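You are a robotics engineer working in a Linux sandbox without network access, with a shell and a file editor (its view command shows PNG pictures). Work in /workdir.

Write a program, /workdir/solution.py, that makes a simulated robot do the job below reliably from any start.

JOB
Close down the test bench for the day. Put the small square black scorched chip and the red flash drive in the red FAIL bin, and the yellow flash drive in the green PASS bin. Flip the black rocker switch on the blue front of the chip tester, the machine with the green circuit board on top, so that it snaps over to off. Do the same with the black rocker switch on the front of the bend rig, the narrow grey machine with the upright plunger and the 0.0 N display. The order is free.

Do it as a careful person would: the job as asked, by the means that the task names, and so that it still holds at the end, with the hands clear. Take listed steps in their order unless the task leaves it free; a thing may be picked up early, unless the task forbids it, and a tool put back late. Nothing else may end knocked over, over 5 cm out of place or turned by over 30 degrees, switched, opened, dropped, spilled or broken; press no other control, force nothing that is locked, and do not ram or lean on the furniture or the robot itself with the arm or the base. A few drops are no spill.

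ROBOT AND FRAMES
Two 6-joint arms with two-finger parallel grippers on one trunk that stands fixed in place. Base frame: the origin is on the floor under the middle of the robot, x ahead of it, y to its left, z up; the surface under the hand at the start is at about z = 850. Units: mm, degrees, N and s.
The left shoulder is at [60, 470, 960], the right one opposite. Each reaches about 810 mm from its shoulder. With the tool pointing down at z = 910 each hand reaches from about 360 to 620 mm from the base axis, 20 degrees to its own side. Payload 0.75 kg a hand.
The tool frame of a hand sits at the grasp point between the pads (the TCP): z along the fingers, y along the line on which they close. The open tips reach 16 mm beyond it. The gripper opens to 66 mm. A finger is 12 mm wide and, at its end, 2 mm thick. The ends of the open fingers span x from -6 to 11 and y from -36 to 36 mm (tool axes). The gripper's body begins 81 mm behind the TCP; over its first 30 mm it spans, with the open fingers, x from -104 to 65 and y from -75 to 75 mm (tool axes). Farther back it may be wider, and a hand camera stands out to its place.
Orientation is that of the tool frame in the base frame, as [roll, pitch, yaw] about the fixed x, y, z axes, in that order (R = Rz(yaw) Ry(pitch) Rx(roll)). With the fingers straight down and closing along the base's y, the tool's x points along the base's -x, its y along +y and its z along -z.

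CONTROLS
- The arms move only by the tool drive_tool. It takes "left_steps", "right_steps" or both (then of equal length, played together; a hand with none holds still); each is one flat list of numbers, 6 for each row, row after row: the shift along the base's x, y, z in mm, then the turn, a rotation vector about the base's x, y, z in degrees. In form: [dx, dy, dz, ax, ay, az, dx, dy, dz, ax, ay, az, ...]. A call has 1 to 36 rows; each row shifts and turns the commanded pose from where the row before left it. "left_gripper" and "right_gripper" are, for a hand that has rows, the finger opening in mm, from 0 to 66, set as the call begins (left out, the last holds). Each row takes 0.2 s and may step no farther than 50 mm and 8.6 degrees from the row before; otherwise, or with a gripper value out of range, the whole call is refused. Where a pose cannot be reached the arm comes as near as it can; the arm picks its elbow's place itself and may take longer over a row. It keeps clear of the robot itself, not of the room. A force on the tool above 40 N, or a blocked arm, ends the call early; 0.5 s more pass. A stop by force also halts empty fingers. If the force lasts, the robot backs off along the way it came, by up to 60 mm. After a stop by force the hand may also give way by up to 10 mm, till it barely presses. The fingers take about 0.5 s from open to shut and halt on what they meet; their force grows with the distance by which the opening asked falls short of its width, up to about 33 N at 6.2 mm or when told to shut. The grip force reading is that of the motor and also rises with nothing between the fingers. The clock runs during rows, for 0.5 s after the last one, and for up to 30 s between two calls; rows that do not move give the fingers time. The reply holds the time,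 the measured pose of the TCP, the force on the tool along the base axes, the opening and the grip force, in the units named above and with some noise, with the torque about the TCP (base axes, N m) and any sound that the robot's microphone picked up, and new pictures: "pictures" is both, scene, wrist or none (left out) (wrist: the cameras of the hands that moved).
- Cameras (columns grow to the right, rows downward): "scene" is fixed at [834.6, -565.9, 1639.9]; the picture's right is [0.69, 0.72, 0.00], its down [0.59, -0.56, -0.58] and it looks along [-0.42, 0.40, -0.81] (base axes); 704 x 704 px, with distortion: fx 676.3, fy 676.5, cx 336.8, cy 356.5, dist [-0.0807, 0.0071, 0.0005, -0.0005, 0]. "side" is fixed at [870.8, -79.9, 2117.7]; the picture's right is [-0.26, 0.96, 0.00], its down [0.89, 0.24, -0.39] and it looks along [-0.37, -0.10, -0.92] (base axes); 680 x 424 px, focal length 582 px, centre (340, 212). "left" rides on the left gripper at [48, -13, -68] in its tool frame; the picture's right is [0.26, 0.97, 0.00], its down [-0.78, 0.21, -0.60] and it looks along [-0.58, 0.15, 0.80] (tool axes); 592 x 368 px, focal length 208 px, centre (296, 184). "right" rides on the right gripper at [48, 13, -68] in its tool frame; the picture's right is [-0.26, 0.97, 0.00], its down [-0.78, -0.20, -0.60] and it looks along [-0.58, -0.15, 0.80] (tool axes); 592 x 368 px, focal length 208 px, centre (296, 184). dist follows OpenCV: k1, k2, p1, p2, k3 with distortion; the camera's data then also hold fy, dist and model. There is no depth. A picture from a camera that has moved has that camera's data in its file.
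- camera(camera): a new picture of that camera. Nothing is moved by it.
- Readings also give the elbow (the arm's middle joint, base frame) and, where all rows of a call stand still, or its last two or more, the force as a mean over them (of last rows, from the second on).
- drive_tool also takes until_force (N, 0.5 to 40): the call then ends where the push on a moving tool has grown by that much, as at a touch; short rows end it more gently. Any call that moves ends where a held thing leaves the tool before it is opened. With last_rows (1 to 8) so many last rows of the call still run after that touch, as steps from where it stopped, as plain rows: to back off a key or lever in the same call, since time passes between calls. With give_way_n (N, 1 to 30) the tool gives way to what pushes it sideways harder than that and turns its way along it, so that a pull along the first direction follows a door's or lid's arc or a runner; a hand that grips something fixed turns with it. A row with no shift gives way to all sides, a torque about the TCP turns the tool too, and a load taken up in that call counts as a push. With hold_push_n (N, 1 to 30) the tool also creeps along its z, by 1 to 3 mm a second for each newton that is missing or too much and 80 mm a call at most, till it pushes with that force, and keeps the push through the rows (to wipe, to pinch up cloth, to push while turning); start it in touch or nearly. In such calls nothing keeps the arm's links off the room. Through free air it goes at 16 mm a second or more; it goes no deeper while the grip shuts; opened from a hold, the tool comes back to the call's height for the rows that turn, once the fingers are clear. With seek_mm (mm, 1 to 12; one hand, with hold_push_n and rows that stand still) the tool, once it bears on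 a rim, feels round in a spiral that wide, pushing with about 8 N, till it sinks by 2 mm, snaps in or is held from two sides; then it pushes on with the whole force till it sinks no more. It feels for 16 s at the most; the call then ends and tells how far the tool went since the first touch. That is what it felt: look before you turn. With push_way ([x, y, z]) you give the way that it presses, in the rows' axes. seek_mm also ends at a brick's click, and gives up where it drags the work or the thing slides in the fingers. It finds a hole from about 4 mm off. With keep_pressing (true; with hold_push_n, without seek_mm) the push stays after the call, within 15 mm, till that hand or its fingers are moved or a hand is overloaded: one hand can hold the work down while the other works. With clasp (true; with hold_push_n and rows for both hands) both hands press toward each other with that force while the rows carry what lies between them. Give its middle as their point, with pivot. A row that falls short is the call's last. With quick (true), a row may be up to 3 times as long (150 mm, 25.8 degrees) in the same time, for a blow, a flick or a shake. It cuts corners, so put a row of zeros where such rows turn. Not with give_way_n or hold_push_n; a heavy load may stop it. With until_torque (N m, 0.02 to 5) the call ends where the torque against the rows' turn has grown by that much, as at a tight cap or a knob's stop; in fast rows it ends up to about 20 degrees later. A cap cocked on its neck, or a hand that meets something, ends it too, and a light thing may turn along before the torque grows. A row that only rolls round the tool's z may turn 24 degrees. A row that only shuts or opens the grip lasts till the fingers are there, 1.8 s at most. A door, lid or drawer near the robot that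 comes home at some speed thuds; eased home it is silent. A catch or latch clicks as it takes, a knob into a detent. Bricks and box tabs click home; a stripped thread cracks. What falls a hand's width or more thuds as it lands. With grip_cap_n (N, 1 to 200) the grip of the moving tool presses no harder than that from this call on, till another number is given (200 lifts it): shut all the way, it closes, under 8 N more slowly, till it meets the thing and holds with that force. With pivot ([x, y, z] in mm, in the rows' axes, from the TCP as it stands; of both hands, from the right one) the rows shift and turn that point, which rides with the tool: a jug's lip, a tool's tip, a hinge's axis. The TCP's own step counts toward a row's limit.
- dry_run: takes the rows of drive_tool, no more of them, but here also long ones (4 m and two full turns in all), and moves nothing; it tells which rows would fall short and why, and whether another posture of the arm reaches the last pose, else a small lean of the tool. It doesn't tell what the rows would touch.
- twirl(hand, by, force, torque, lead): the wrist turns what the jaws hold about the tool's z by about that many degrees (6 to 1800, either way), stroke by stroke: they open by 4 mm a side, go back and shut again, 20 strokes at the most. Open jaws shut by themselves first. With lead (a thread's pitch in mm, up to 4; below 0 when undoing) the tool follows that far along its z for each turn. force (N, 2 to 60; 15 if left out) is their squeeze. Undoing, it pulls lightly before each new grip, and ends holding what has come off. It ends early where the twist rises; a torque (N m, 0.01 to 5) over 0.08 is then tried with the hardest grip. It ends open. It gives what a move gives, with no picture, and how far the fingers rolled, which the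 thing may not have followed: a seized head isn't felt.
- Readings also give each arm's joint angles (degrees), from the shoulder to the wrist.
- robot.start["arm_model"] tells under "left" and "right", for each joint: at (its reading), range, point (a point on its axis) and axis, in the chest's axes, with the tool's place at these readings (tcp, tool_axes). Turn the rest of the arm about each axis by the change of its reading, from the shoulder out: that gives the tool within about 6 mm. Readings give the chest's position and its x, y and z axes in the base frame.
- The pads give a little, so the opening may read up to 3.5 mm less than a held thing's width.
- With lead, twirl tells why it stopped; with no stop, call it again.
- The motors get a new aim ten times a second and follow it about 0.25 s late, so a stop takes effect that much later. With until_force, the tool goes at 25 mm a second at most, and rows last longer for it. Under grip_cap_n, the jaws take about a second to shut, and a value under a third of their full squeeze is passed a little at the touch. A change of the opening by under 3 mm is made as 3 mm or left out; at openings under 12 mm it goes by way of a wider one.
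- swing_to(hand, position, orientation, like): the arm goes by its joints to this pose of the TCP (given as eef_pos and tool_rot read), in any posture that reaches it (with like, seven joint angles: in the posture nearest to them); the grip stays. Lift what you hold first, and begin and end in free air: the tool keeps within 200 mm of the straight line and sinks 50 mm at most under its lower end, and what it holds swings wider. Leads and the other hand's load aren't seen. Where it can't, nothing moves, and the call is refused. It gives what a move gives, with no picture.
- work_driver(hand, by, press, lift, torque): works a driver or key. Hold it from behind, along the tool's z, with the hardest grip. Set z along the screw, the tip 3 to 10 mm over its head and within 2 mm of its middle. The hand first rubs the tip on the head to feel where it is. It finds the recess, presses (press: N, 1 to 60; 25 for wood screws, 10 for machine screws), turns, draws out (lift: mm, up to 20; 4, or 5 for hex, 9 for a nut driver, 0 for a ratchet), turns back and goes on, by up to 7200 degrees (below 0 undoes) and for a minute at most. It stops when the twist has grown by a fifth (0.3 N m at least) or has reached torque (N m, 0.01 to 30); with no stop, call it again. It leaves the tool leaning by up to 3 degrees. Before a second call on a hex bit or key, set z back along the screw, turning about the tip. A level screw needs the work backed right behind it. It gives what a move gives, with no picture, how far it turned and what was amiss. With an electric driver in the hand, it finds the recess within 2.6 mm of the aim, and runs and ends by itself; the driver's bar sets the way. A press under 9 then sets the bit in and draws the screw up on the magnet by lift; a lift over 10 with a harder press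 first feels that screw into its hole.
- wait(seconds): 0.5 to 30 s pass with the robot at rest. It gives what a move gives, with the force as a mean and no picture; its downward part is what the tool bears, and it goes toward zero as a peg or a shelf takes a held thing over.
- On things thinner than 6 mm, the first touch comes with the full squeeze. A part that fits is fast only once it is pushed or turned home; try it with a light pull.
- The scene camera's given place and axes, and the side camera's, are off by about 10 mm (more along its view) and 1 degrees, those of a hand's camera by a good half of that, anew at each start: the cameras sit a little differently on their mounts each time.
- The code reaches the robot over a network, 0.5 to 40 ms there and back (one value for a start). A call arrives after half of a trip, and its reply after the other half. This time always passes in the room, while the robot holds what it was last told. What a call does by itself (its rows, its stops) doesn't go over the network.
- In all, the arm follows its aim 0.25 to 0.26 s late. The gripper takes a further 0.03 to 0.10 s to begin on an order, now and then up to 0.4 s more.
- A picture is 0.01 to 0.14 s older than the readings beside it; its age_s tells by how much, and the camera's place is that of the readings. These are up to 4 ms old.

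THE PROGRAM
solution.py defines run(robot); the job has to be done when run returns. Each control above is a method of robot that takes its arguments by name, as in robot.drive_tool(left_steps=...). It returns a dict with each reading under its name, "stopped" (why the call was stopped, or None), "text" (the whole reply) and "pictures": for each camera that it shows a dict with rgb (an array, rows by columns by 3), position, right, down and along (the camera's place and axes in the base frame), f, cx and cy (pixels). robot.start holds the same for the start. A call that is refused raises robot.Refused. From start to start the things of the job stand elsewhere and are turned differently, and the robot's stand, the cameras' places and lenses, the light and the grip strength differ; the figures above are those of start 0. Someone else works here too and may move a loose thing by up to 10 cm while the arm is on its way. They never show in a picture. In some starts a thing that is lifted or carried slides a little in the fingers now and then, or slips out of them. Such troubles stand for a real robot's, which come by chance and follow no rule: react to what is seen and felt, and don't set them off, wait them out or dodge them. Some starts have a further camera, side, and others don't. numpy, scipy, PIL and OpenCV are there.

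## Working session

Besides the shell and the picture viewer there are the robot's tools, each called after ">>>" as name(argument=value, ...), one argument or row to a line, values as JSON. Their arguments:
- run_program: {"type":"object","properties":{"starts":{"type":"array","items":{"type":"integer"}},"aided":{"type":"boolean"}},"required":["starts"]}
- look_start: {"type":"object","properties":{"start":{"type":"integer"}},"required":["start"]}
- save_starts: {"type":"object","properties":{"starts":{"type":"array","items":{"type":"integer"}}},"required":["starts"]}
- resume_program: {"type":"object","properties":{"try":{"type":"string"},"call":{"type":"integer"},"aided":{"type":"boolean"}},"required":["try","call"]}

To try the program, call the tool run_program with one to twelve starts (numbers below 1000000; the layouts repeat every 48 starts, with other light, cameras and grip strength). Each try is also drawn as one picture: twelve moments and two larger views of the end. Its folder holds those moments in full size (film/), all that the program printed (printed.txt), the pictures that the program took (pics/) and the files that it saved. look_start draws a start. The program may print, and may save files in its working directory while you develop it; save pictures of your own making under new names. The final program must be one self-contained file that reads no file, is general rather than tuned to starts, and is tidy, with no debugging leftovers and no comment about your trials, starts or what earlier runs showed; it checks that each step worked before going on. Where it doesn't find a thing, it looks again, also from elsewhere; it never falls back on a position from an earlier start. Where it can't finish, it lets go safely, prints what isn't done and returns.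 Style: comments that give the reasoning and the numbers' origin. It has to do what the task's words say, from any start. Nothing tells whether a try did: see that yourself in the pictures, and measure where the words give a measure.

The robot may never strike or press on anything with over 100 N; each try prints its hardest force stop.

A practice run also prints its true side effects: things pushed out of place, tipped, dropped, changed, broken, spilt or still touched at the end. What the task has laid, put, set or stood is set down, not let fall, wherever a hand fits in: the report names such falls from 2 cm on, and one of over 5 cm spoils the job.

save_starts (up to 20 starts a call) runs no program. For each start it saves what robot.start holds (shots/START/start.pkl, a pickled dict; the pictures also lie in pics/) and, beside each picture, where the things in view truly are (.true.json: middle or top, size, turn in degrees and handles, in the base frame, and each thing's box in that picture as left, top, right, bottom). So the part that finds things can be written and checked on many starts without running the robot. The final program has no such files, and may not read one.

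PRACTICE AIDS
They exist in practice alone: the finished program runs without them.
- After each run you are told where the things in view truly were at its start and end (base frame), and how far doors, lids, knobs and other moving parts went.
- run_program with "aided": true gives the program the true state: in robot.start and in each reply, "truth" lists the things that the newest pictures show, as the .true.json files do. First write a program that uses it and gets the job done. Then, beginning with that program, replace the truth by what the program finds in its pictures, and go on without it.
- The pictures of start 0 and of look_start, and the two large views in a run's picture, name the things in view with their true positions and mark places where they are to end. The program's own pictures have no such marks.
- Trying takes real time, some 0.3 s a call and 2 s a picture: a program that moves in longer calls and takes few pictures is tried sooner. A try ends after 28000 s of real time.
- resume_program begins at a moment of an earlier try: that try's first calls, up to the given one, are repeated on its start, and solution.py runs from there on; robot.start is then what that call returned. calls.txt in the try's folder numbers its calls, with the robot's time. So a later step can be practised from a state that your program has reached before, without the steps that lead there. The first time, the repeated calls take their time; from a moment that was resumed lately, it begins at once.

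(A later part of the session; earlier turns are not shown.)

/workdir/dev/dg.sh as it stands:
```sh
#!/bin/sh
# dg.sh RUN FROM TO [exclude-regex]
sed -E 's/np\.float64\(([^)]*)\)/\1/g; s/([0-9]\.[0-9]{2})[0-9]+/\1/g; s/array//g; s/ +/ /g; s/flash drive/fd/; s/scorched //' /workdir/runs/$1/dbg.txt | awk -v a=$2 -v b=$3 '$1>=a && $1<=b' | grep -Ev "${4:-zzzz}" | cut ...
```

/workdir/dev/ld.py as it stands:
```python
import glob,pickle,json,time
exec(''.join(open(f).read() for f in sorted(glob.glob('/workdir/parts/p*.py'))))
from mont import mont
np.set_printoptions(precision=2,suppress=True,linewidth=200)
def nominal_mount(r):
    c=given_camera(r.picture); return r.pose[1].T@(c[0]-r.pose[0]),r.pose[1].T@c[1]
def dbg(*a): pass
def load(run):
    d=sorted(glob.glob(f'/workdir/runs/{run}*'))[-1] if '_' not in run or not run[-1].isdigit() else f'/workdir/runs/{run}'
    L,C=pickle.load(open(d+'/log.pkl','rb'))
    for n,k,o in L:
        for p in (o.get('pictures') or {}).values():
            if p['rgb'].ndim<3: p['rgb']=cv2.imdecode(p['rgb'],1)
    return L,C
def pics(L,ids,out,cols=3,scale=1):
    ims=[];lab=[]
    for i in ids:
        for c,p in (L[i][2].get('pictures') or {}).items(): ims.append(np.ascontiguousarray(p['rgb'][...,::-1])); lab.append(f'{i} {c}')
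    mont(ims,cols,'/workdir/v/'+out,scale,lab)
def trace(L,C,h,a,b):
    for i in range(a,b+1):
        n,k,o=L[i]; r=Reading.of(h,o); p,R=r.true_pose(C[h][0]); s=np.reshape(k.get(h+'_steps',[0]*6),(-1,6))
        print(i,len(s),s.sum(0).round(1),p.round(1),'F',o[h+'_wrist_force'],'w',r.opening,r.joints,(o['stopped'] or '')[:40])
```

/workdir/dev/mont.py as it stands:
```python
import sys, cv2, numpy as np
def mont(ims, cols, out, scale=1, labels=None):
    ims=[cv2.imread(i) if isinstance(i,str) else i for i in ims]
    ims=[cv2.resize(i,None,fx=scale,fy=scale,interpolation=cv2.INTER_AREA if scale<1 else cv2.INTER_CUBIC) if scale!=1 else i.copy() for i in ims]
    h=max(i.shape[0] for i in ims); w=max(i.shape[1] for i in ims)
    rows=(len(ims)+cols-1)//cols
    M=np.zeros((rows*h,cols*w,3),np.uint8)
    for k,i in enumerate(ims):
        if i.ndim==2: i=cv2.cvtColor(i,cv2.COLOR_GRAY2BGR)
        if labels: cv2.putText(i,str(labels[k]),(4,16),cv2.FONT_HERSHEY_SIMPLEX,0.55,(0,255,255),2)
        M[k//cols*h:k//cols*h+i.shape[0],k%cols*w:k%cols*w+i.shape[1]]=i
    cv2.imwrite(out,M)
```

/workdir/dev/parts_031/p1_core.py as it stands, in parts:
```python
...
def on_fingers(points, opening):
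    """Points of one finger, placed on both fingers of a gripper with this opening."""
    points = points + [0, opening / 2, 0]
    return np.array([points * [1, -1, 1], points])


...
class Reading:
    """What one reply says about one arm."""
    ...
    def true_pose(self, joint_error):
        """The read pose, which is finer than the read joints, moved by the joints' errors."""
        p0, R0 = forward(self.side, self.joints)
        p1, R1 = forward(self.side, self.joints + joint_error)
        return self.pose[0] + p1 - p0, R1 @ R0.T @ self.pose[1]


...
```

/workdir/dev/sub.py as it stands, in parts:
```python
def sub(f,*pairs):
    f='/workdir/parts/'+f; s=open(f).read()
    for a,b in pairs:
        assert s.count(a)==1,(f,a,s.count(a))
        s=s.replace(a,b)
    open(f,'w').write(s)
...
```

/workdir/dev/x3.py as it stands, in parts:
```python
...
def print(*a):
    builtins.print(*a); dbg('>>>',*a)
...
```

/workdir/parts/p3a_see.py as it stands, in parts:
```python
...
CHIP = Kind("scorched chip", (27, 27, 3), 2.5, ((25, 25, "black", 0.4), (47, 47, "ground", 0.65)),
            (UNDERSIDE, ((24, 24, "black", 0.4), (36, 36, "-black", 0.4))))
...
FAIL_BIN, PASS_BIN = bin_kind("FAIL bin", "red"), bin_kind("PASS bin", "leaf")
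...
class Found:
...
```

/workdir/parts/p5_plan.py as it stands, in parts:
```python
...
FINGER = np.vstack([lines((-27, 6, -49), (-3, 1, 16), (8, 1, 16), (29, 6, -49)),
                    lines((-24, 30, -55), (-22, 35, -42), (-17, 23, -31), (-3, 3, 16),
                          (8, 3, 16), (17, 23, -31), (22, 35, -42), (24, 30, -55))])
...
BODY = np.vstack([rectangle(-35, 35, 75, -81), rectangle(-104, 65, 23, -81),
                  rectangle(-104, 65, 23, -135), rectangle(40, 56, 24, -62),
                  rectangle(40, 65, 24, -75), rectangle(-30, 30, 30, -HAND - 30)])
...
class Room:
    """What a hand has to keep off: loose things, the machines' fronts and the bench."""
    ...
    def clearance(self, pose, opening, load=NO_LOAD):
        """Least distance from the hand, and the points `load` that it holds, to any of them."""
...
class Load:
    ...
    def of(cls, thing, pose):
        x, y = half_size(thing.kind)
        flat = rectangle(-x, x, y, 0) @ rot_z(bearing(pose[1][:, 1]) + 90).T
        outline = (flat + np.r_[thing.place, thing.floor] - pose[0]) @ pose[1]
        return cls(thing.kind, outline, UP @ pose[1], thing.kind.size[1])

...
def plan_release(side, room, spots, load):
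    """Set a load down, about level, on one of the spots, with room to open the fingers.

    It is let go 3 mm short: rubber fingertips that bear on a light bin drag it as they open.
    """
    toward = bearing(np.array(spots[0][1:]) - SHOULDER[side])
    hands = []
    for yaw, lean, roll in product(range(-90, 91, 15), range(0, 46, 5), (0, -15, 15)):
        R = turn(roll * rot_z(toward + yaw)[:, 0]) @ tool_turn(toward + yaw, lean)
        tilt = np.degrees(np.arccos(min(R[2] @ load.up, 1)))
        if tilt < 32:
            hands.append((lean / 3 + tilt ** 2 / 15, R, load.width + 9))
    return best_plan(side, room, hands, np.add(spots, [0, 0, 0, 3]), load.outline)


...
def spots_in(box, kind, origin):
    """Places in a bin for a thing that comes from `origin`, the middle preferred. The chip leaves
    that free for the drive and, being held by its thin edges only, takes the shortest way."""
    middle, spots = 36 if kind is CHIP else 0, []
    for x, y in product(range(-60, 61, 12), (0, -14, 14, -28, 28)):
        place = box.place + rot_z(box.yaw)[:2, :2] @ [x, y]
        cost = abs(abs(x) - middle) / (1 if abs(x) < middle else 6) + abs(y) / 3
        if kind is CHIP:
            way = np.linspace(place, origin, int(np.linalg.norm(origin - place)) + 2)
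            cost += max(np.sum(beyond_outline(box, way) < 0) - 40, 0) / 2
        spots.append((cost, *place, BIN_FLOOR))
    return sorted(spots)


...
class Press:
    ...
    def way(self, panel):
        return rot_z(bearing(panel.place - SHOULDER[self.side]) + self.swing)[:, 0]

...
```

View /workdir/v/a.png

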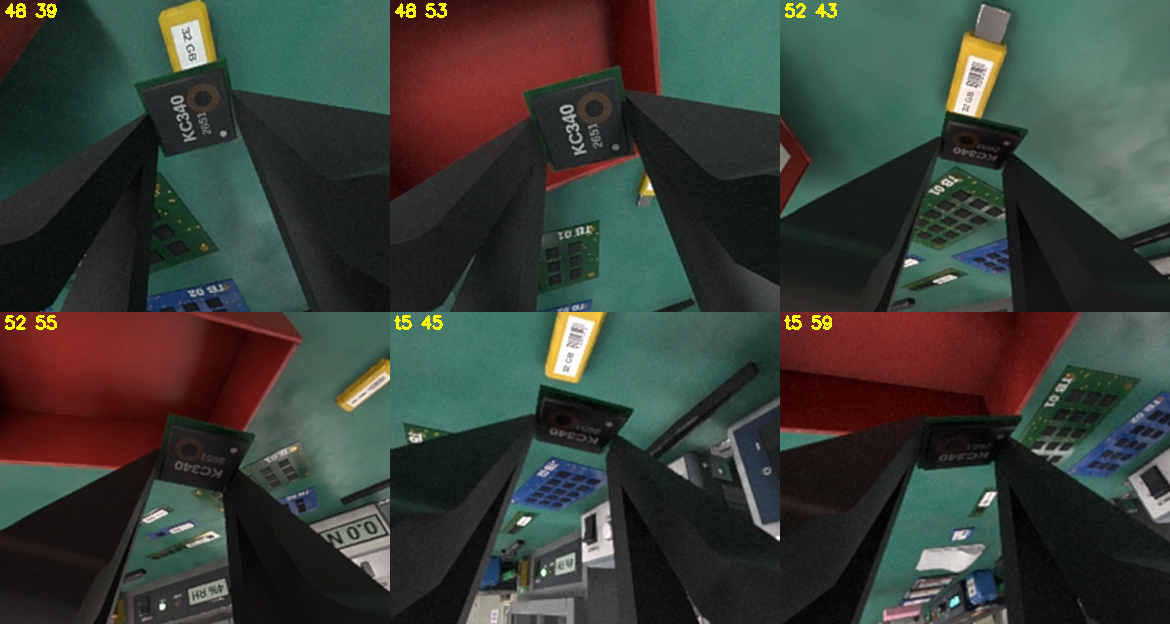

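>>> run_program(
  starts=[53,31,35,29,27,14],
  aided=true,
)

```text
start 53: the program ran to its end; ended at 286 s after 179 calls; force stops 1, the hardest at 40 N; side effects: none; picture: runs/033_start53/film.png
truly, at the start (base frame, mm): chip tester power switch middle [712.0, 127.0, 888.0], turned to 7.0 degrees (shut -7.0, open 7.0); bend rig power switch middle [719.0, -106.0, 883.0], turned to 7.0 degrees (shut -7.0, open 7.0); flash drive middle [449.0, 129.0, 855.0], turned -6.0 degrees; fail bin middle [378.0, -4.0, 875.0], turned -86.0 degrees; flash drive middle [585.0, 112.0, 855.0], turned 102.0 degrees; pass bin middle [495.0, 293.0, 875.0], turned 4.0 degrees; scorched chip middle [552.0, 48.0, 852.0], turned -127.0 degrees; test board middle [556.0, -75.0, 852.0], turned -85.0 degrees; flash module middle [540.0, -221.0, 851.0], turned -83.0 degrees; flash module middle [595.0, -214.0, 851.0], turned -94.0 degrees; chip tester test dial middle [703.0, 237.0, 894.0], turned to -30.0 degrees (shut -30.0, open 30.0); chip tester start button middle [713.0, 171.0, 899.0], slid to -0.0 (shut 0.0, open 2.0); memory card middle [547.0, -320.0, 852.0], turned -78.0 degrees; test board middle [661.0, -77.0, 852.0], turned -92.0 degrees; plastic tweezers middle [692.0, 79.0, 854.0], turned -80.0 degrees; memory module middle [665.0, -237.0, 852.0], turned -86.0 degrees
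truly, at the end (base frame, mm): chip tester power switch middle [712.0, 127.0, 888.0], turned to -7.0 degrees (shut -7.0, open 7.0); bend rig power switch middle [719.0, -106.0, 883.0], turned to -7.0 degrees (shut -7.0, open 7.0); flash drive middle [359.0, -10.0, 858.0], turned -96.0 degrees; fail bin middle [372.0, -1.0, 875.0], turned -85.0 degrees; flash drive middle [491.0, 297.0, 858.0], turned 159.0 degrees; pass bin middle [495.0, 293.0, 875.0], turned 4.0 degrees; scorched chip middle [410.0, 9.0, 855.0], turned -167.0 degrees; cleanroom wiper middle [562.0, -435.0, 853.0], its own corners [[504.0, -386.0, 851.0], [502.0, -392.0, 851.0], [507.0, -393.0, 852.0], [514.0, -389.0, 854.0]], 30% lying open; memory card middle [547.0, -320.0, 852.0], turned -78.0 degrees; solid-state drive middle [585.0, -594.0, 855.0], turned 4.0 degrees; log book middle [630.0, 498.0, 874.0], turned -87.0 degrees; log book middle [629.0, 498.0, 858.0], turned -86.0 degrees; flash module middle [540.0, -221.0, 851.0], turned -83.0 degrees; solid-state drive middle [588.0, -699.0, 855.0], turned 1.0 degrees; solvent dispenser middle [695.0, -576.0, 894.0], turned -88.0 degrees; desiccator door middle [763.0, -391.0, 1114.0], turned to 0.0 degrees (shut 0.0, open 105.0)
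truly, parts that move: chip tester power switch turns from -7 (shut) to 7 (open) degrees: 7 at the start, -7 to 7 on the way, -7 at the end; bend rig power switch turns from -7 (shut) to 7 (open) degrees: 7 at the start, -7 to 7 on the way, -7 at the end; chip tester test dial turns from -30 (shut) to 30 (open) degrees: -30 at the start, -30 to -30 on the way, -30 at the end; chip tester start button slides from 0 (shut) to 2 (open) mm: -0 at the start, -0 to -0 on the way, -0 at the end; bend rig zero button slides from 0 (shut) to 2 (open) mm: -0 at the start, -0 to -0 on the way, -0 at the end; chip tester socket lid turns from 0 (shut) to 105 (open) degrees: -0 at the start, -0 to -0 on the way, -0 at the end; bend rig ram slides from 0 (shut) to 20 (open) mm: -0 at the start, -0 to -0 on the way, -0 at the end; desiccator door turns from 0 (shut) to 105 (open) degrees: 0 at the start, 0 to 0 on the way, 0 at the end
The bench is closed down.

start 31: the program ran to its end; ended at 304 s after 179 calls; force stops 0; side effects: none; picture: runs/033_start31/film.png
truly, at the start (base frame, mm): chip tester power switch middle [732.0, 133.0, 888.0], turned to 7.0 degrees (shut -7.0, open 7.0); bend rig power switch middle [719.0, -100.0, 883.0], turned to 7.0 degrees (shut -7.0, open 7.0); flash drive middle [311.0, 96.0, 855.0], turned 149.0 degrees; fail bin middle [278.0, -131.0, 875.0], turned -176.0 degrees; flash drive middle [527.0, 153.0, 855.0], turned -42.0 degrees; pass bin middle [396.0, 320.0, 875.0], turned 150.0 degrees; scorched chip middle [554.0, 79.0, 852.0], turned 18.0 degrees; flash module middle [507.0, -198.0, 851.0], turned -88.0 degrees; test board middle [535.0, -54.0, 852.0], turned -90.0 degrees; flash module middle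 [562.0, -196.0, 851.0], turned -99.0 degrees; memory card middle [506.0, -298.0, 852.0], turned -83.0 degrees; test bench drives drawer middle [368.0, 176.0, 667.0], slid to 0.0 (shut 0.0, open 380.0); test board middle [639.0, -65.0, 852.0], turned -97.0 degrees; memory module middle [630.0, -225.0, 852.0], turned -91.0 degrees
truly, at the end (base frame, mm): chip tester power switch middle [732.0, 133.0, 888.0], turned to -7.0 degrees (shut -7.0, open 7.0); bend rig power switch middle [719.0, -100.0, 883.0], turned to -7.0 degrees (shut -7.0, open 7.0); flash drive middle [271.0, -133.0, 858.0], turned -171.0 degrees; fail bin middle [278.0, -131.0, 875.0], turned -176.0 degrees; flash drive middle [401.0, 316.0, 858.0], turned -54.0 degrees; pass bin middle [396.0, 320.0, 875.0], turned 150.0 degrees; scorched chip middle [276.0, -93.0, 855.0], turned 7.0 degrees; cleanroom wiper middle [536.0, -415.0, 853.0], its own corners [[482.0, -361.0, 851.0], [480.0, -367.0, 851.0], [485.0, -369.0, 852.0], [492.0, -365.0, 854.0]], 30% lying open; solid-state drive middle [521.0, -574.0, 855.0], turned -1.0 degrees; memory card middle [506.0, -298.0, 852.0], turned -83.0 degrees; solid-state drive middle [515.0, -679.0, 855.0], turned -4.0 degrees; solvent dispenser middle [632.0, -565.0, 894.0], turned -93.0 degrees; log book middle [681.0, 510.0, 874.0], turned -91.0 degrees; log book middle [680.0, 510.0, 858.0], turned -91.0 degrees; antistatic brush middle [660.0, -410.0, 857.0], turned -90.0 degrees; flash module middle [507.0, -198.0, 851.0], turned -88.0 degrees
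truly, parts that move: chip tester power switch turns from -7 (shut) to 7 (open) degrees: 7 at the start, -7 to 7 on the way, -7 at the end; bend rig power switch turns from -7 (shut) to 7 (open) degrees: 7 at the start, -7 to 7 on the way, -7 at the end; test bench drives drawer slides from 0 (shut) to 380 (open) mm: 0 at the start, 0 to 0 on the way, 0 at the end; desiccator nitrogen valve turns from 0 (shut) to 90 (open) degrees: -0 at the start, -0 to -0 on the way, -0 at the end; chip tester test dial turns from -30 (shut) to 30 (open) degrees: -30 at the start, -30 to -30 on the way, -30 at the end; chip tester start button slides from 0 (shut) to 2 (open) mm: -0 at the start, -0 to -0 on the way, -0 at the end; bend rig zero button slides from 0 (shut) to 2 (open) mm: -0 at the start, -0 to -0 on the way, -0 at the end; desiccator door turns from 0 (shut) to 105 (open) degrees: 0 at the start, 0 to 0 on the way, 0 at the end
The bench is closed down.

start 35: the program ran to its end; ended at 254 s after 166 calls; force stops 0; side effects: none; picture: runs/033_start35/film.png
truly, at the start (base frame, mm): chip tester power switch middle [731.0, 419.0, 888.0], turned to 7.0 degrees (shut -7.0, open 7.0); bend rig power switch middle [754.0, 187.0, 883.0], turned to 7.0 degrees (shut -7.0, open 7.0); flash drive middle [474.0, 241.0, 855.0], turned 158.0 degrees; fail bin middle [418.0, 99.0, 875.0], turned -65.0 degrees; flash drive middle [408.0, 304.0, 855.0], turned 75.0 degrees; pass bin middle [327.0, 458.0, 875.0], turned 148.0 degrees; scorched chip middle [587.0, 336.0, 852.0], turned -9.0 degrees; flash module middle [559.0, 46.0, 851.0], turned -80.0 degrees; memory card middle [573.0, -53.0, 852.0], turned -75.0 degrees; flash module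 middle [613.0, 56.0, 851.0], turned -91.0 degrees; test board middle [565.0, 192.0, 852.0], turned -82.0 degrees; cleanroom wiper middle [619.0, -152.0, 853.0], its own corners [[558.0, -107.0, 851.0], [557.0, -112.0, 851.0], [561.0, -114.0, 852.0], [568.0, -109.0, 854.0]], 30% lying open; memory module middle [685.0, 38.0, 852.0], turned -83.0 degrees; chip tester test dial middle [715.0, 529.0, 894.0], turned to -30.0 degrees (shut -30.0, open 30.0); chip tester start button middle [729.0, 463.0, 899.0], slid to -0.0 (shut 0.0, open 2.0); plastic tweezers middle [690.0, 355.0, 854.0], turned -77.0 degrees
truly, at the end (base frame, mm): chip tester power switch middle [731.0, 419.0, 888.0], turned to -7.0 degrees (shut -7.0, open 7.0); bend rig power switch middle [754.0, 187.0, 883.0], turned to -7.0 degrees (shut -7.0, open 7.0); flash drive middle [405.0, 96.0, 858.0], turned 136.0 degrees; fail bin middle [418.0, 99.0, 875.0], turned -65.0 degrees; flash drive middle [322.0, 462.0, 858.0], turned 147.0 degrees; pass bin middle [327.0, 458.0, 875.0], turned 148.0 degrees; scorched chip middle [451.0, 109.0, 855.0], turned -71.0 degrees; solid-state drive middle [639.0, -429.0, 855.0], turned 4.0 degrees; solid-state drive middle [649.0, -533.0, 855.0], turned 5.0 degrees; solid-state drive middle [629.0, -324.0, 855.0], turned 7.0 degrees; test bench drives drawer middle [365.0, 407.0, 667.0], slid to 0.0 (shut 0.0, open 380.0); antistatic foam pad middle [659.0, -640.0, 863.0]; test board middle [565.0, 192.0, 852.0], turned -82.0 degrees; chip tester test dial middle [715.0, 529.0, 894.0], turned to -30.0 degrees (shut -30.0, open 30.0); chip tester start button middle [729.0, 463.0, 899.0], slid to -0.0 (shut 0.0, open 2.0); drive copier mode dial middle [737.0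, -494.0, 891.0], turned to -60.0 degrees (shut -60.0, open 60.0)
truly, parts that move: chip tester power switch turns from -7 (shut) to 7 (open) degrees: 7 at the start, -7 to 7 on the way, -7 at the end; bend rig power switch turns from -7 (shut) to 7 (open) degrees: 7 at the start, -7 to 7 on the way, -7 at the end; chip tester test dial turns from -30 (shut) to 30 (open) degrees: -30 at the start, -30 to -30 on the way, -30 at the end; chip tester start button slides from 0 (shut) to 2 (open) mm: -0 at the start, -0 to -0 on the way, -0 at the end; drive copier mode dial turns from -60 (shut) to 60 (open) degrees: -60 at the start, -60 to -60 on the way, -60 at the end; bend rig zero button slides from 0 (shut) to 2 (open) mm: -0 at the start, -0 to -0 on the way, -0 at the end; bend rig ram slides from 0 (shut) to 20 (open) mm: -0 at the start, -0 to -0 on the way, -0 at the end; chip tester socket lid turns from 0 (shut) to 105 (open) degrees: -0 at the start, -0 to -0 on the way, -0 at the end
The bench is closed down.

start 29: the program ran to its end; ended at 248 s after 162 calls; force stops 0; side effects: none; picture: runs/033_start29/film.png
truly, at the start (base frame, mm): chip tester power switch middle [702.0, 451.0, 888.0], turned to 7.0 degrees (shut -7.0, open 7.0); bend rig power switch middle [724.0, 218.0, 883.0], turned to 7.0 degrees (shut -7.0, open 7.0); flash drive middle [247.0, 470.0, 855.0], turned 145.0 degrees; fail bin middle [392.0, 242.0, 875.0], turned -1.0 degrees; flash drive middle [426.0, 429.0, 855.0], turned 36.0 degrees; pass bin middle [459.0, 576.0, 875.0], turned 136.0 degrees; scorched chip middle [521.0, 369.0, 852.0], turned -109.0 degrees; solid-state drive middle [604.0, -490.0, 855.0], turned 5.0 degrees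; solid-state drive middle [594.0, -386.0, 855.0], turned 4.0 degrees; antistatic foam pad middle [628.0, -609.0, 863.0]; solid-state drive middle [585.0, -281.0, 855.0], turned 7.0 degrees; drive copier mode dial middle [706.0, -463.0, 891.0], turned to -60.0 degrees (shut -60.0, open 60.0); drive copier start button middle [720.0, -526.0, 896.0], slid to -0.0 (shut 0.0, open 2.0); drive copier stop button middle [724.0, -567.0, 896.0], slid to -0.0 (shut 0.0, open 2.0); test board middle [522.0, 235.0, 852.0], turned -82.0 degrees; plastic tweezers middle [647.0, 398.0, 854.0], turned -77.0 degrees
truly, at the end (base frame, mm): chip tester power switch middle [702.0, 451.0, 888.0], turned to -7.0 degrees (shut -7.0, open 7.0); bend rig power switch middle [724.0, 218.0, 883.0], turned to -7.0 degrees (shut -7.0, open 7.0); flash drive middle [385.0, 232.0, 858.0], turned 175.0 degrees; fail bin middle [392.0, 242.0, 875.0], turned -1.0 degrees; flash drive middle [464.0, 574.0, 858.0], turned -17.0 degrees; pass bin middle [459.0, 576.0, 875.0], turned 136.0 degrees; scorched chip middle [392.0, 275.0, 855.0], turned -89.0 degrees; solid-state drive middle [604.0, -490.0, 855.0], turned 5.0 degrees; solid-state drive middle [594.0, -386.0, 855.0], turned 4.0 degrees; test board middle [522.0, 235.0, 852.0], turned -82.0 degrees; solid-state drive middle [585.0, -281.0, 855.0], turned 7.0 degrees; antistatic foam pad middle [628.0, -609.0, 863.0]; plastic tweezers middle [647.0, 398.0, 854.0], turned -77.0 degrees; chip tester test dial middle [686.0, 560.0, 894.0], turned to -30.0 degrees (shut -30.0, open 30.0); chip tester start button middle [701.0, 494.0, 899.0], slid to -0.0 (shut 0.0, open 2.0); drive copier mode dial middle [706.0, -463.0, 891.0], turned to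 -60.0 degrees (shut -60.0, open 60.0)
truly, parts that move: chip tester power switch turns from -7 (shut) to 7 (open) degrees: 7 at the start, -7 to 7 on the way, -7 at the end; bend rig power switch turns from -7 (shut) to 7 (open) degrees: 7 at the start, -7 to 7 on the way, -7 at the end; drive copier mode dial turns from -60 (shut) to 60 (open) degrees: -60 at the start, -60 to -60 on the way, -60 at the end; drive copier start button slides from 0 (shut) to 2 (open) mm: -0 at the start, -0 to -0 on the way, -0 at the end; drive copier stop button slides from 0 (shut) to 2 (open) mm: -0 at the start, -0 to -0 on the way, -0 at the end; chip tester test dial turns from -30 (shut) to 30 (open) degrees: -30 at the start, -30 to -30 on the way, -30 at the end; chip tester start button slides from 0 (shut) to 2 (open) mm: -0 at the start, -0 to -0 on the way, -0 at the end; bend rig zero button slides from 0 (shut) to 2 (open) mm: -0 at the start, -0 to -0 on the way, -0 at the end
Setback: the red flash drive seems to have moved.
The bench is closed down.

start 27: the program ran to its end; ended at 236 s after 152 calls; force stops 0; side effects: none; picture: runs/033_start27/film.png
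truly, at the start (base frame, mm): chip tester power switch middle [715.0, -260.0, 888.0], turned to 7.0 degrees (shut -7.0, open 7.0); bend rig power switch middle [703.0, -493.0, 883.0], turned to 7.0 degrees (shut -7.0, open 7.0); flash drive middle [472.0, -250.0, 855.0], turned -172.0 degrees; fail bin middle [341.0, -511.0, 875.0], turned 60.0 degrees; flash drive middle [555.0, -284.0, 855.0], turned -119.0 degrees; pass bin middle [480.0, -84.0, 875.0], turned 176.0 degrees; scorched chip middle [497.0, -326.0, 852.0], turned 92.0 degrees; test board middle [518.0, -437.0, 852.0], turned -90.0 degrees; flash module middle [491.0, -581.0, 851.0], turned -88.0 degrees; flash module middle [546.0, -579.0, 851.0], turned -99.0 degrees; memory card middle [491.0, -681.0, 852.0], turned -83.0 degrees; test board middle [623.0, -448.0, 852.0], turned -97.0 degrees; memory module middle [614.0, -607.0, 852.0], turned -91.0 degrees; plastic tweezers middle [666.0, -295.0, 854.0], turned -85.0 degrees; bend rig zero button middle [707.0, -452.0, 894.0], slid to -0.0 (shut 0.0, open 2.0)
truly, at the end (base frame, mm): chip tester power switch middle [715.0, -260.0, 888.0], turned to -7.0 degrees (shut -7.0, open 7.0); bend rig power switch middle [703.0, -493.0, 883.0], turned to -7.0 degrees (shut -7.0, open 7.0); flash drive middle [323.0, -512.0, 858.0], turned -143.0 degrees; fail bin middle [341.0, -511.0, 875.0], turned 60.0 degrees; flash drive middle [477.0, -87.0, 858.0], turned -147.0 degrees; pass bin middle [480.0, -84.0, 875.0], turned 176.0 degrees; scorched chip middle [379.0, -519.0, 855.0], turned 155.0 degrees; test board middle [518.0, -437.0, 852.0], turned -90.0 degrees; flash module middle [491.0, -581.0, 851.0], turned -88.0 degrees; flash module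 middle [546.0, -579.0, 851.0], turned -99.0 degrees; memory card middle [491.0, -681.0, 852.0], turned -83.0 degrees; test board middle [623.0, -448.0, 852.0], turned -97.0 degrees; memory module middle [614.0, -607.0, 852.0], turned -91.0 degrees; bend rig zero button middle [707.0, -452.0, 894.0], slid to -0.0 (shut 0.0, open 2.0); plastic tweezers middle [666.0, -295.0, 854.0], turned -85.0 degrees; cleanroom wiper middle [520.0, -809.0, 853.0], its own corners [[466.0, -755.0, 851.0], [464.0, -761.0, 851.0], [469.0, -763.0, 852.0], [476.0, -759.0, 854.0]], 30% lying open
truly, parts that move: chip tester power switch turns from -7 (shut) to 7 (open) degrees: 7 at the start, -7 to 7 on the way, -7 at the end; bend rig power switch turns from -7 (shut) to 7 (open) degrees: 7 at the start, -7 to 7 on the way, -7 at the end; bend rig zero button slides from 0 (shut) to 2 (open) mm: -0 at the start, -0 to -0 on the way, -0 at the end; bend rig ram slides from 0 (shut) to 20 (open) mm: -0 at the start, -0 to -0 on the way, -0 at the end; chip tester start button slides from 0 (shut) to 2 (open) mm: -0 at the start, -0 to -0 on the way, -0 at the end; chip tester test dial turns from -30 (shut) to 30 (open) degrees: -30 at the start, -30 to -30 on the way, -30 at the end; desiccator door turns from 0 (shut) to 105 (open) degrees: 0 at the start, 0 to 0 on the way, 0 at the end; chip tester socket lid turns from 0 (shut) to 105 (open) degrees: -0 at the start, -0 to -0 on the way, -0 at the end
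The bench is closed down.

start 14: the program ran to its end; ended at 254 s after 158 calls; force stops 0; side effects: none; picture: runs/033_start14/film.png
truly, at the start (base frame, mm): chip tester power switch middle [705.0, 467.0, 888.0], turned to 7.0 degrees (shut -7.0, open 7.0); bend rig power switch middle [727.0, 235.0, 883.0], turned to 7.0 degrees (shut -7.0, open 7.0); flash drive middle [331.0, 301.0, 855.0], turned 4.0 degrees; fail bin middle [381.0, 117.0, 875.0], turned 6.0 degrees; flash drive middle [444.0, 311.0, 855.0], turned 147.0 degrees; pass bin middle [265.0, 611.0, 875.0], turned -67.0 degrees; scorched chip middle [515.0, 393.0, 852.0], turned 120.0 degrees; memory card middle [545.0, 8.0, 852.0], turned -75.0 degrees; flash module middle [531.0, 107.0, 851.0], turned -80.0 degrees; flash module middle [585.0, 117.0, 851.0], turned -91.0 degrees; cleanroom wiper middle [591.0, -103.0, 853.0], its own corners [[530.0, -58.0, 851.0], [529.0, -64.0, 851.0], [534.0, -65.0, 852.0], [540.0, -61.0, 854.0]], 30% lying open; test board middle [537.0, 253.0, 852.0], turned -82.0 degrees; memory module middle [657.0, 99.0, 852.0], turned -83.0 degrees; plastic tweezers middle [663.0, 416.0, 854.0], turned -77.0 degrees; chip tester test dial middle [689.0, 576.0, 894.0], turned to -30.0 degrees (shut -30.0, open 30.0); chip tester start button middle [704.0, 511.0, 899.0], slid to -0.0 (shut 0.0, open 2.0)
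truly, at the end (base frame, mm): chip tester power switch middle [705.0, 467.0, 888.0], turned to -7.0 degrees (shut -7.0, open 7.0); bend rig power switch middle [727.0, 235.0, 883.0], turned to -7.0 degrees (shut -7.0, open 7.0); flash drive middle [390.0, 106.0, 858.0], turned 12.0 degrees; fail bin middle [381.0, 117.0, 875.0], turned 6.0 degrees; flash drive middle [267.0, 604.0, 858.0], turned -70.0 degrees; pass bin middle [265.0, 611.0, 875.0], turned -67.0 degrees; scorched chip middle [382.0, 150.0, 855.0], turned 90.0 degrees; solid-state drive middle [619.0, -472.0, 855.0], turned 5.0 degrees; solid-state drive middle [609.0, -368.0, 855.0], turned 4.0 degrees; test board middle [537.0, 253.0, 852.0], turned -82.0 degrees; antistatic foam pad middle [630.0, -592.0, 863.0]; plastic tweezers middle [663.0, 416.0, 854.0], turned -77.0 degrees; solid-state drive middle [600.0, -263.0, 855.0], turned 7.0 degrees; chip tester start button middle [704.0, 511.0, 899.0], slid to -0.0 (shut 0.0, open 2.0); test bench drives drawer middle [339.0, 456.0, 667.0], slid to 0.0 (shut 0.0, open 380.0); chip tester test dial middle [689.0, 576.0, 894.0], turned to -30.0 degrees (shut -30.0, open 30.0)
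truly, parts that move: chip tester power switch turns from -7 (shut) to 7 (open) degrees: 7 at the start, -7 to 7 on the way, -7 at the end; bend rig power switch turns from -7 (shut) to 7 (open) degrees: 7 at the start, -7 to 7 on the way, -7 at the end; chip tester test dial turns from -30 (shut) to 30 (open) degrees: -30 at the start, -30 to -30 on the way, -30 at the end; chip tester start button slides from 0 (shut) to 2 (open) mm: -0 at the start, -0 to -0 on the way, -0 at the end; bend rig zero button slides from 0 (shut) to 2 (open) mm: -0 at the start, -0 to -0 on the way, -0 at the end; bend rig ram slides from 0 (shut) to 20 (open) mm: -0 at the start, -0 to -0 on the way, -0 at the end; chip tester socket lid turns from 0 (shut) to 105 (open) degrees: -0 at the start, -0 to -0 on the way, -0 at the end; drive copier mode dial turns from -60 (shut) to 60 (open) degrees: -60 at the start, -60 to -60 on the way, -60 at the end
The bench is closed down.
```

```bash
cd /workdir/dev; cp -r ../parts parts_033; cat > t_mv.py <<'E'
from ld import *
import sys
for run in sys.argv[1:]:
    L,C=pickle.load(open(f'/workdir/runs/{run}/log.pkl','rb')); last={}
    for i,(n,k,o) in enumerate(L):
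        for t in o.get('truth') or []:
            nm=t.get('name')
            if 'bin' in nm:
                p=np.array(t['middle'])
                if nm in last and np.linalg.norm(p-last[nm][0])>1.5: print(run,nm,last[nm][1],'->',i,p-last[nm][0])
                last[nm]=p,i
E
python3 t_mv.py 032_start5 033_start53; grep -h '!!!' ../runs/03[23]_start*/dbg.txt | grep -v 'None \[' | cut -c1-150 | grep -i force; for s in 53 31 35 29 27 14; do echo == $s; sh dg.sh 033_start$s 0 90 | grep -E 'rest|drive|off|down'; done
```

```text
127 !!! stopped in row 2 (right hand): the force on the tool passed its limit at 40 N (the readings are from after the stop); the commanded pose is no
170 !!! stopped in row 2 (right hand): the force on the tool passed its limit at 40 N (the readings are from after the stop); the commanded pose is no
== 53
39 rest yellow fd (86.98, ([599.5, 114.8, 867.9]), 43.0)
43 drive [0.3 1.5] [ 0.6 1.1 -0. ] 0.77 [-3. 17.2 56.8]
46 off [ 0.2 -0.2 8.4]
53 down [ 1.5 -1.9 -4. ]
== 31
38 rest yellow fd (9.22, ([518.8, 145.5, 867.3]), 43.0)
42 drive [-2. 1.2] [-1.6 1. -0. ] 0.61 [ 0.3 5.8 49.9]
48 off [-1.3 -2. 11.7]
54 down [-0.4 -0.2 -2.3]
== 35
36 rest red fd (7.38, ([484.3, 242.6, 866.3]), 43.0)
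40 drive [ 0.1 -1.4] [ 0.1 -1.4 -0. ] 0.56 [10.7 -2.3 46.4]
48 off [ 1.7 -1.6 9.8]
53 down [-2.2 -0.4 -3.1]
== 29
36 rest yellow fd (3.71, ([426. , 422.6, 866. ]), 43.0)
40 drive [-0.8 1.9] [-0.9 1.7 0. ] 0.61 [ 5.3 -3.1 57.2]
42 off [-0.9 1.5 9.5]
47 down [ 1. 0.3 -1. ]
== 27
37 rest yellow fd (11.41, ([ 552.1, -267.1, 866.1]), 43.0)
41 drive [-1.2 1. ] [-1.2 0.9 0. ] 0.74 [ 1.8 2. 61.9]
43 off [ 0.2 -0.1 9.3]
48 down [-0.6 -0.7 -2.7]
== 14
37 rest yellow fd (0.93, ([454.3, 310.8, 866. ]), 43.0)
41 drive [-1.1 -0.8] [-1.1 -0.9 -0. ] 0.56 [ 4.2 -0.1 51.3]
47 off [ 0.1 -1.6 10. ]
52 down [-2.2 -0.5 -2.1]Traceback (most recent call last):
  File "/workdir/dev/t_mv.py", line 9, in <module>
    p=np.array(t['middle'])
               ~^^^^^^^^^^
KeyError: 'middle'
```

```bash
cd /workdir/dev && python3 - <<'E'
import pickle
L,C=pickle.load(open('/workdir/runs/032_start5/log.pkl','rb'))
for t in L[0][2]['truth'][:5]: print(t)
E
```

```text
{'name': 'chip tester power switch', 'centre': [712.0, 127.0, 888.0], 'handles': [[712.0, 127.0, 876.0]], 'moves': 'turns', 'axis': [0.03, -1.0, 0.0], 'pivot': [714.0, 127.0, 888.0], 'now': 7.0, 'shut_open': [-7.0, 7.0]}
{'name': 'bend rig power switch', 'centre': [719.0, -106.0, 883.0], 'handles': [[719.0, -106.0, 871.0]], 'moves': 'turns', 'axis': [0.03, -1.0, 0.0], 'pivot': [720.0, -106.0, 883.0], 'now': 7.0, 'shut_open': [-7.0, 7.0]}
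{'name': 'flash drive', 'centre': [449.0, 129.0, 855.0], 'size': [58.0, 19.0, 10.0], 'yaw': -6.0, 'tilt': 0, 'foot_top_z': [850.0, 859.0]}
{'name': 'fail bin', 'centre': [378.0, -4.0, 875.0], 'size': [110.0, 160.0, 50.0], 'yaw': -86.0, 'tilt': 0, 'foot_top_z': [850.0, 900.0]}
{'name': 'flash drive', 'centre': [585.0, 112.0, 855.0], 'size': [58.0, 19.0, 10.0], 'yaw': 102.0, 'tilt': 0, 'foot_top_z': [850.0, 859.0]}
```

```bash
cd /workdir/dev && sed -i "s/'middle'/'centre'/" t_mv.py && python3 t_mv.py 032_start5 033_start53 031_start53 027_start5 2>&1 | tail; sh dg.sh 032_start5 20 130 'see |panel|locate|choice|close|push|stage|refine'
```

```text
032_start5 fail bin 61 -> 62 [-3. -1.  0.]
032_start5 fail bin 62 -> 63 [-4.  4.  0.]
032_start5 pass bin 120 -> 121 [2. 0. 0.]
033_start53 fail bin 59 -> 60 [-3. -1.  0.]
033_start53 fail bin 60 -> 61 [-3.  4.  0.]
20 cal left 8 [ 44.5 -10.6 -63.7] [-0. 0.6 -0. 2.5 -2.9 2.9] 219
24 grasp 68.08 [564.1 58.4 867.9] 51.0 [-39.8 47.5 57.6 2.7 45. -5.2]
39 landed -6.03
41 width 26.0
41 rest yellow fd (84.23, ([596.5, 113.3, 870.7]), 43.0)
45 drive [-1.2 4.5] [-0.4 3.1 -0. ] 0.81 [-6.4 16.4 57.9]
48 landed 1.39
48 off [ 1. -0.3 6.4]
55 down [ 1.5 -0.4 -6.5]
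56 width 25.5
56 release 30.20 [425.9 1.7 878.2] [-54.1 40. 66.9 7.8 53.2 24.9]
61 landed -4.79
70 grasp 6.95 [459.2 135.7 866.3] 43.0 [-37.9 45.8 56.4 -5.3 86.3 -31.2]
84 landed -5.66
86 width 17.9
86 release 25.53 [386.2 2.5 876. ] [-54.2 46.6 52.6 -2.6 76.5 31.3]
92 landed -2.80
101 grasp 57.95 [593.4 120.4 867.9] 43.0 [-27.6 55.3 41.1 -20. 67.7 53.5]
114 landed -6.07
116 width 17.9
116 release 43.00 [510.8 300.6 876. ] [-20.6 24.6 92.2 0. 53.2 -0. ]
121 landed 2.30
128 press Press(side='left', lean=74, swing=0, cost=7.03) 748.34 0
```

```bash
cd /workdir/dev && cat > t_x.py <<'E'
from ld import *
L,C=load('032_start5'); trace(L,C,'left',56,64)
for i in range(56,65):
    print(i,[(t['name'][:5],t['centre'],t.get('yaw'),t.get('tilt')) for t in L[i][2]['truth'] if t['name'] in('scorched chip','fail bin')])
for i in (60,61,62):
    r=Reading.of('left',L[i][2]); p,R=r.true_pose(C['left'][0])
    box=Found(FAIL_BIN,np.array([378.,-4]),-86+90,1)
    cloud=np.vstack([BODY,*on_fingers(FINGER,r.opening)])@R.T+p
    print(i,Room([box],[],0).clearance((p,R),r.opening),cloud[:,2].min(),R[:,2])
pics(L,[59,60],'a.png',2,1.2)
E
python3 t_x.py
```

```text
56 4 [0. 0. 0. 0. 0. 0.] [597.3 114.4 863.5] F [1.6, -0.2, 10.8] w 25.5 [-28.8  49.9  52.3 -21.5  57.   54.1] 
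57 7 [-14.7  27.7  81.7   0.    0.    0. ] [580.5 141.1 913.6] F [17.2, -10.7, -3.0] w 24.8 [-27.3  42.   56.5 -20.4  63.6  53.4] 
58 4 [-4.7 10.  31.9  0.   0.   0. ] [575.3 151.7 942.3] F [2.7, -1.1, -7.9] w 24.8 [-26.5  39.   56.3 -20.1  67.4  52.7] 
59 9 [-164.1 -139.2    3.3   12.    -7.5   -3. ] [412.7   6.7 958.3] F [-2.3, 4.9, -6.5] w 24.8 [-54.8  31.6  65.3   4.6  63.6  24.2] 
60 5 [ 10.2  -2.9 -66.7   1.2   1.2   1.6] [422.9   3.  912.2] F [0.6, -2.1, 4.4] w 24.8 [-54.2  35.3  68.1   5.   56.8  22.5] 
61 10 [  3.   -1.3 -40.1   1.9   1.2   0.3] [423.3   4.3 867.3] F [-10.5, 13.7, 2.4] w 24.6 [-54.1  39.7  68.4   5.2  55.   22.2] 
62 4 [0. 0. 0. 0. 0. 0.] [424.9   4.3 868.5] F [-4.8, 7.0, 3.9] w 34.5 [-54.   39.7  68.2   5.4  54.9  22.1] 
63 7 [-13.7   8.2  77.1  -0.3  -0.2   0.1] [412.1  13.6 919.9] F [3.9, -4.6, -6.9] w 34.7 [-54.6  34.8  66.2   5.   63.9  22.2] 
64 3 [-5.1  3.4 25.8  0.   0.   0. ] [407.6  15.9 945.3] F [0.2, -0.5, -8.7] w 34.7 [-54.9  32.9  64.6   5.   67.6  22.2] 
56 [('fail ', [378.0, -4.0, 875.0], -86.0, 0), ('scorc', [585.0, 107.0, 861.0], -167.0, 0)]
57 [('fail ', [378.0, -4.0, 875.0], -86.0, 0), ('scorc', [568.0, 134.0, 911.0], -166.0, 13)]
58 [('fail ', [378.0, -4.0, 875.0], -86.0, 0), ('scorc', [562.0, 145.0, 939.0], -166.0, 13)]
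59 [('fail ', [378.0, -4.0, 875.0], -86.0, 0), ('scorc', [400.0, 4.0, 956.0], -169.0, 10)]
60 [('fail ', [378.0, -4.0, 875.0], -86.0, 0), ('scorc', [410.0, 0.0, 910.0], -168.0, 10)]
61 [('fail ', [378.0, -4.0, 875.0], -86.0, 0), ('scorc', [410.0, 1.0, 866.0], -167.0, 13)]
62 [('fail ', [375.0, -5.0, 875.0], -86.0, 0), ('scorc', [411.0, 2.0, 855.0], -169.0, 0)]
63 [('fail ', [371.0, -1.0, 875.0], -84.0, 0), ('scorc', [407.0, 7.0, 855.0], -167.0, 0)]
64 [('fail ', [371.0, -1.0, 875.0], -84.0, 0), ('scorc', [407.0, 7.0, 855.0], -167.0, 0)]
60 12.474472106925457 891.0382577230456 [ 0.31 -0.25 -0.92]
61 5.89158785947512 846.5603811170508 [ 0.28 -0.21 -0.94]
62 0.6954706692378494 846.378723703607 [ 0.29 -0.21 -0.93]
```

View /workdir/v/a.png

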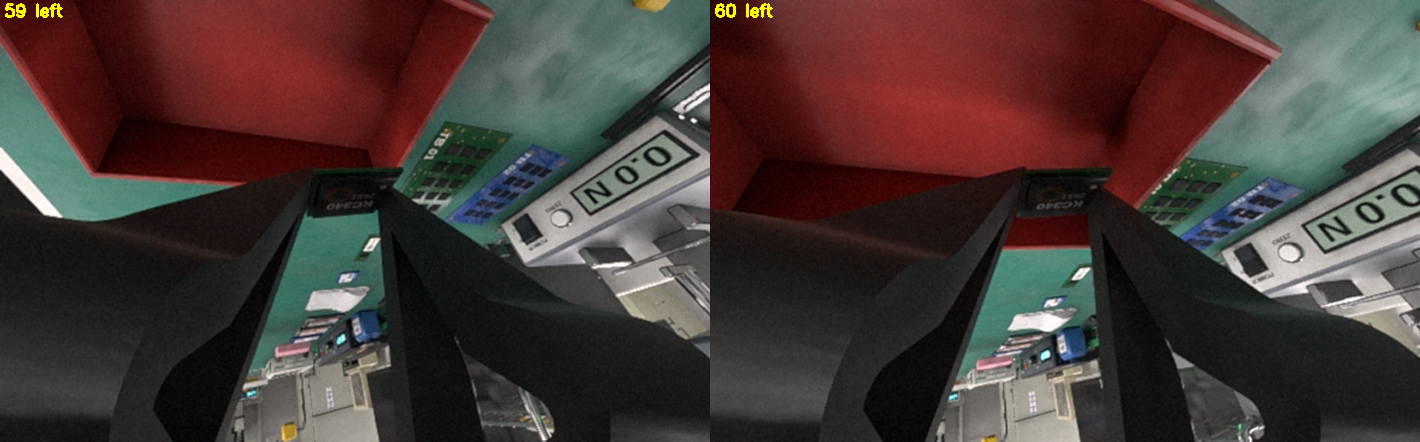

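```bash
cd /workdir/dev && cat > t_rel.py <<'E'
import pickle,sys,glob,numpy as np
for d in sorted(sum([glob.glob(f'/workdir/runs/{a}*') for a in sys.argv[1:]],[])):
    L,C=pickle.load(open(d+'/log.pkl','rb')); out=''
    for i in range(1,len(L)):
        n,k,o=L[i]
        for h in ('left','right'):
            g=k.get(h+'_gripper'); pr=L[i-1][2]
            if g and 8<pr.get(h+'_grip_width',0)<30 and pr[h+'_finger_force']>10:
                P=np.array(pr[h+'_eef_pos'])
                ts=[t for t in pr['truth'] if t['name'] in('scorched chip','flash drive')]
                if not ts: continue
                want='scorched chip' if pr[h+'_grip_width']>22 else 'flash drive'
                ts=[t for t in ts if t['name']==want]
                if not ts: continue
                t=min(ts,key=lambda t:np.linalg.norm(t['centre']-P))
                u=min([x for x in o['truth'] if x['name']==want],key=lambda x:np.linalg.norm(x['centre']-P))
                out+=f" {want[:4]} fall{t['centre'][2]-u['centre'][2]:.0f} t{t['tilt']}>{u['tilt']} |"
    print(d[-11:],out)
E
python3 t_rel.py 032 033; python3 t_mv.py 032_start48 032_start52 033_start31 033_start35 033_start29 033_start27 033_start14
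```

```text
032_start48  scor fall5 t4>0 | scor fall14 t16>0 | flas fall3 t0>0 | flas fall4 t7>0 |
/032_start5  scor fall6 t8>0 | scor fall11 t13>0 | flas fall6 t13>0 | flas fall6 t12>0 |
032_start52  scor fall3 t12>0 | scor fall13 t16>0 | flas fall11 t14>0 | flas fall4 t9>0 |
033_start14  scor fall2 t2>0 | scor fall17 t16>0 | flas fall1 t1>0 | flas fall0 t1>0 |
033_start27  scor fall1 t0>0 | scor fall18 t16>0 | flas fall3 t5>0 | flas fall4 t5>0 |
033_start29  scor fall1 t0>0 | scor fall18 t15>0 | flas fall2 t0>0 | flas fall2 t0>0 |
033_start31  scor fall5 t11>0 | scor fall13 t3>0 | flas fall7 t16>0 | flas fall2 t6>0 |
033_start35  scor fall4 t7>0 | scor fall17 t19>0 | flas fall4 t12>0 | flas fall2 t1>0 |
033_start53  scor fall3 t3>0 | scor fall12 t18>0 | flas fall10 t14>0 | flas fall7 t15>0 |
```

```bash
cd /workdir/dev && cat > e34.py <<'E'
from sub import *
sub('../parts/p5_plan.py',
('''    It is let go 3 mm short: rubber fingertips that bear on a light bin drag it as they open.
    """''','''    It is let go 3 mm short: rubber fingertips that bear on a light bin drag it as they open.
    A roll would add as much again to the drop of the chip, which sits 1 cm up the fingers.
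    """'''),
('''            hands.append((lean / 3 + tilt ** 2 / 15, R, load.width + 9))
''','''            cost = lean / 3 + tilt ** 2 / 15 + abs(roll) * (load.kind is CHIP)
            hands.append((cost, R, load.width + 9))
'''),
('''    that free for the drive and, being held by its thin edges only, takes the shortest way."""''',
 '''    that free for the drive and, as the likeliest to slip, takes the shortest way over the bin."""'''))
E
cat sub.py; python3 e34.py && python3 t_seq.py 'range(40)' | cut -d'|' -f1,2
```

```text
def sub(f,*pairs):
    f='/workdir/parts/'+f; s=open(f).read()
    for a,b in pairs:
        assert s.count(a)==1,(f,a,s.count(a))
        s=s.replace(a,b)
    open(f,'w').write(s)
def between(f,a,b,new):
    f='/workdir/parts/'+f; s=open(f).read(); i=s.index(a); j=s.index(b,i) if b else len(s)
    open(f,'w').write(s[:i]+new+s[j:])
 0 R2>33 (-12,14) g18 t0 | R7>19 (24,1) g15 t5 sep27 
 1 R10>46 (-12,-13) g19 t5 | R7>24 (-1,-1) g15 t5 sep-7 
 2 L1>44 (12,0) g17 t0 | L5>25 (-25,-1) g15 t5 sep24 
 3 L29~>38 (-12,-16) g19 t0 | R28>33 (11,1) g17 t15 sep20 
 4 L20>53 (-12,-0) g17 t5 | L1>40 (-12,4) g14 t15 sep-9 
 5 L65>52 (24,-14) g14 t5 | L5>23 (1,-1) g13 t5 sep4 
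 6 R60>43 (-12,-13) g19 t5 | R0>21 (-1,-1) g14 t5 sep-7 
 7 R3>45 (-35,-0) g11 t5 | R7>13 (12,0) g16 t0 sep33 
 8 R6>39 (-12,-14) g18 t0 | R3>23 (-1,-1) g13 t5 sep-6 
 9 L3>43 (12,-0) g17 t0 | L2>25 (-25,-1) g15 t5 sep22 
10 L2>42 (-12,-0) g17 t0 | L1>21 (24,1) g15 t5 sep26 
11 R3>38 (12,1) g19 t5 | R6>21 (-24,-1) g15 t5 sep26 
12 R4>45 (36,0) g9 t0 | R1>13 (-12,-0) g16 t0 sep34 
13 L2>40 (-12,1) g19 t5 | L4>25 (24,1) g15 t5 sep27 
14 L3>47 (36,0) g9 t0 | L3>12 (-12,-0) g16 t0 sep34 
15 R9>45 (12,13) g19 t5 | R2>24 (1,1) g14 t5 sep-7 
16 R41>43 (12,14) g19 t5 | R4>20 (1,1) g15 t5 sep-6 
17 R5>39 (47,0) g10 t5 | R24>9 (-14,-0) g17 t9 sep37 
18 R4>42 (-12,0) g18 t0 | R2>23 (-1,0) g13 t5 sep-9 
19 R7>41 (-12,13) g18 t5 | R5>21 (-1,1) g15 t5 sep-7 
20 L1>40 (-12,-0) g18 t0 | L5>21 (24,1) g15 t5 sep26 
21 R22>36 (-35,0) g11 t5 | R7>12 (12,-0) g16 t0 sep33 
22 L104~>53 (-49,0) g8 t5 | L2~>12 (0,-0) g17 t10 sep31 
23 R17>47 (-12,14) g20 t5 | R3>23 (24,1) g15 t5 sep29 
24 R34>50 (24,14) g15 t10 | R7>18 (-11,1) g16 t5 sep14 
25 L3>41 (-12,0) g18 t0 | L15>20 (-3,0) g17 t15 sep-8 
26 L2>45 (36,0) g9 t0 | L0>9 (-12,0) g17 t0 sep38 
27 R1>41 (-12,-1) g19 t5 | R2>26 (24,-1) g15 t5 sep27 
28 R3>41 (12,0) g18 t0 | R5>23 (-24,-1) g15 t5 sep26 
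29 L1>47 (12,0) g17 t0 | L3>22 (-24,-1) g15 t5 sep26 
30 R8>44 (33,-0) g10 t10 | R7>13 (-12,-0) g16 t0 sep36 
31 L27>69 (-36,-0) g7 t10 | L2>58 (-0,1) g15 t16 sep27 
32 R7>39 (-33,-0) g12 t10 | R6>16 (13,1) g15 t5 sep30 
33 R16>40 (-35,0) g11 t5 | R3>13 (12,0) g17 t0 sep37 
34 R3>48 (-12,15) g19 t5 | R6>22 (24,1) g15 t5 sep29 
35 L0>48 (36,-0) g9 t0 | L11>22 (4,0) g18 t15 sep9 
36 L1>41 (-12,0) g17 t0 | L6>26 (24,-1) g15 t5 sep26 
37 R2>39 (35,-0) g11 t5 | R6>13 (-12,-0) g17 t0 sep37 
38 R51>50 (-24,14) g13 t10 | R31>31 (-1,-1) g16 t15 sep18 
39 L1>43 (12,-0) g18 t0 | L7>21 (-24,-1) g15 t5 sep26 
```

```bash
cd /workdir/dev && python3 - <<'E'
from sub import *
sub('p5_plan.py',("abs(abs(x) - middle) / (1 if abs(x) < middle else 6)","abs(abs(x) - middle) / (0.5 if abs(x) < middle else 6)"))
E
python3 t_seq.py 'range(40)' | cut -d'|' -f1,2 | paste - - | column -t -s$'\t'
```

```text
bash: column: command not found
```

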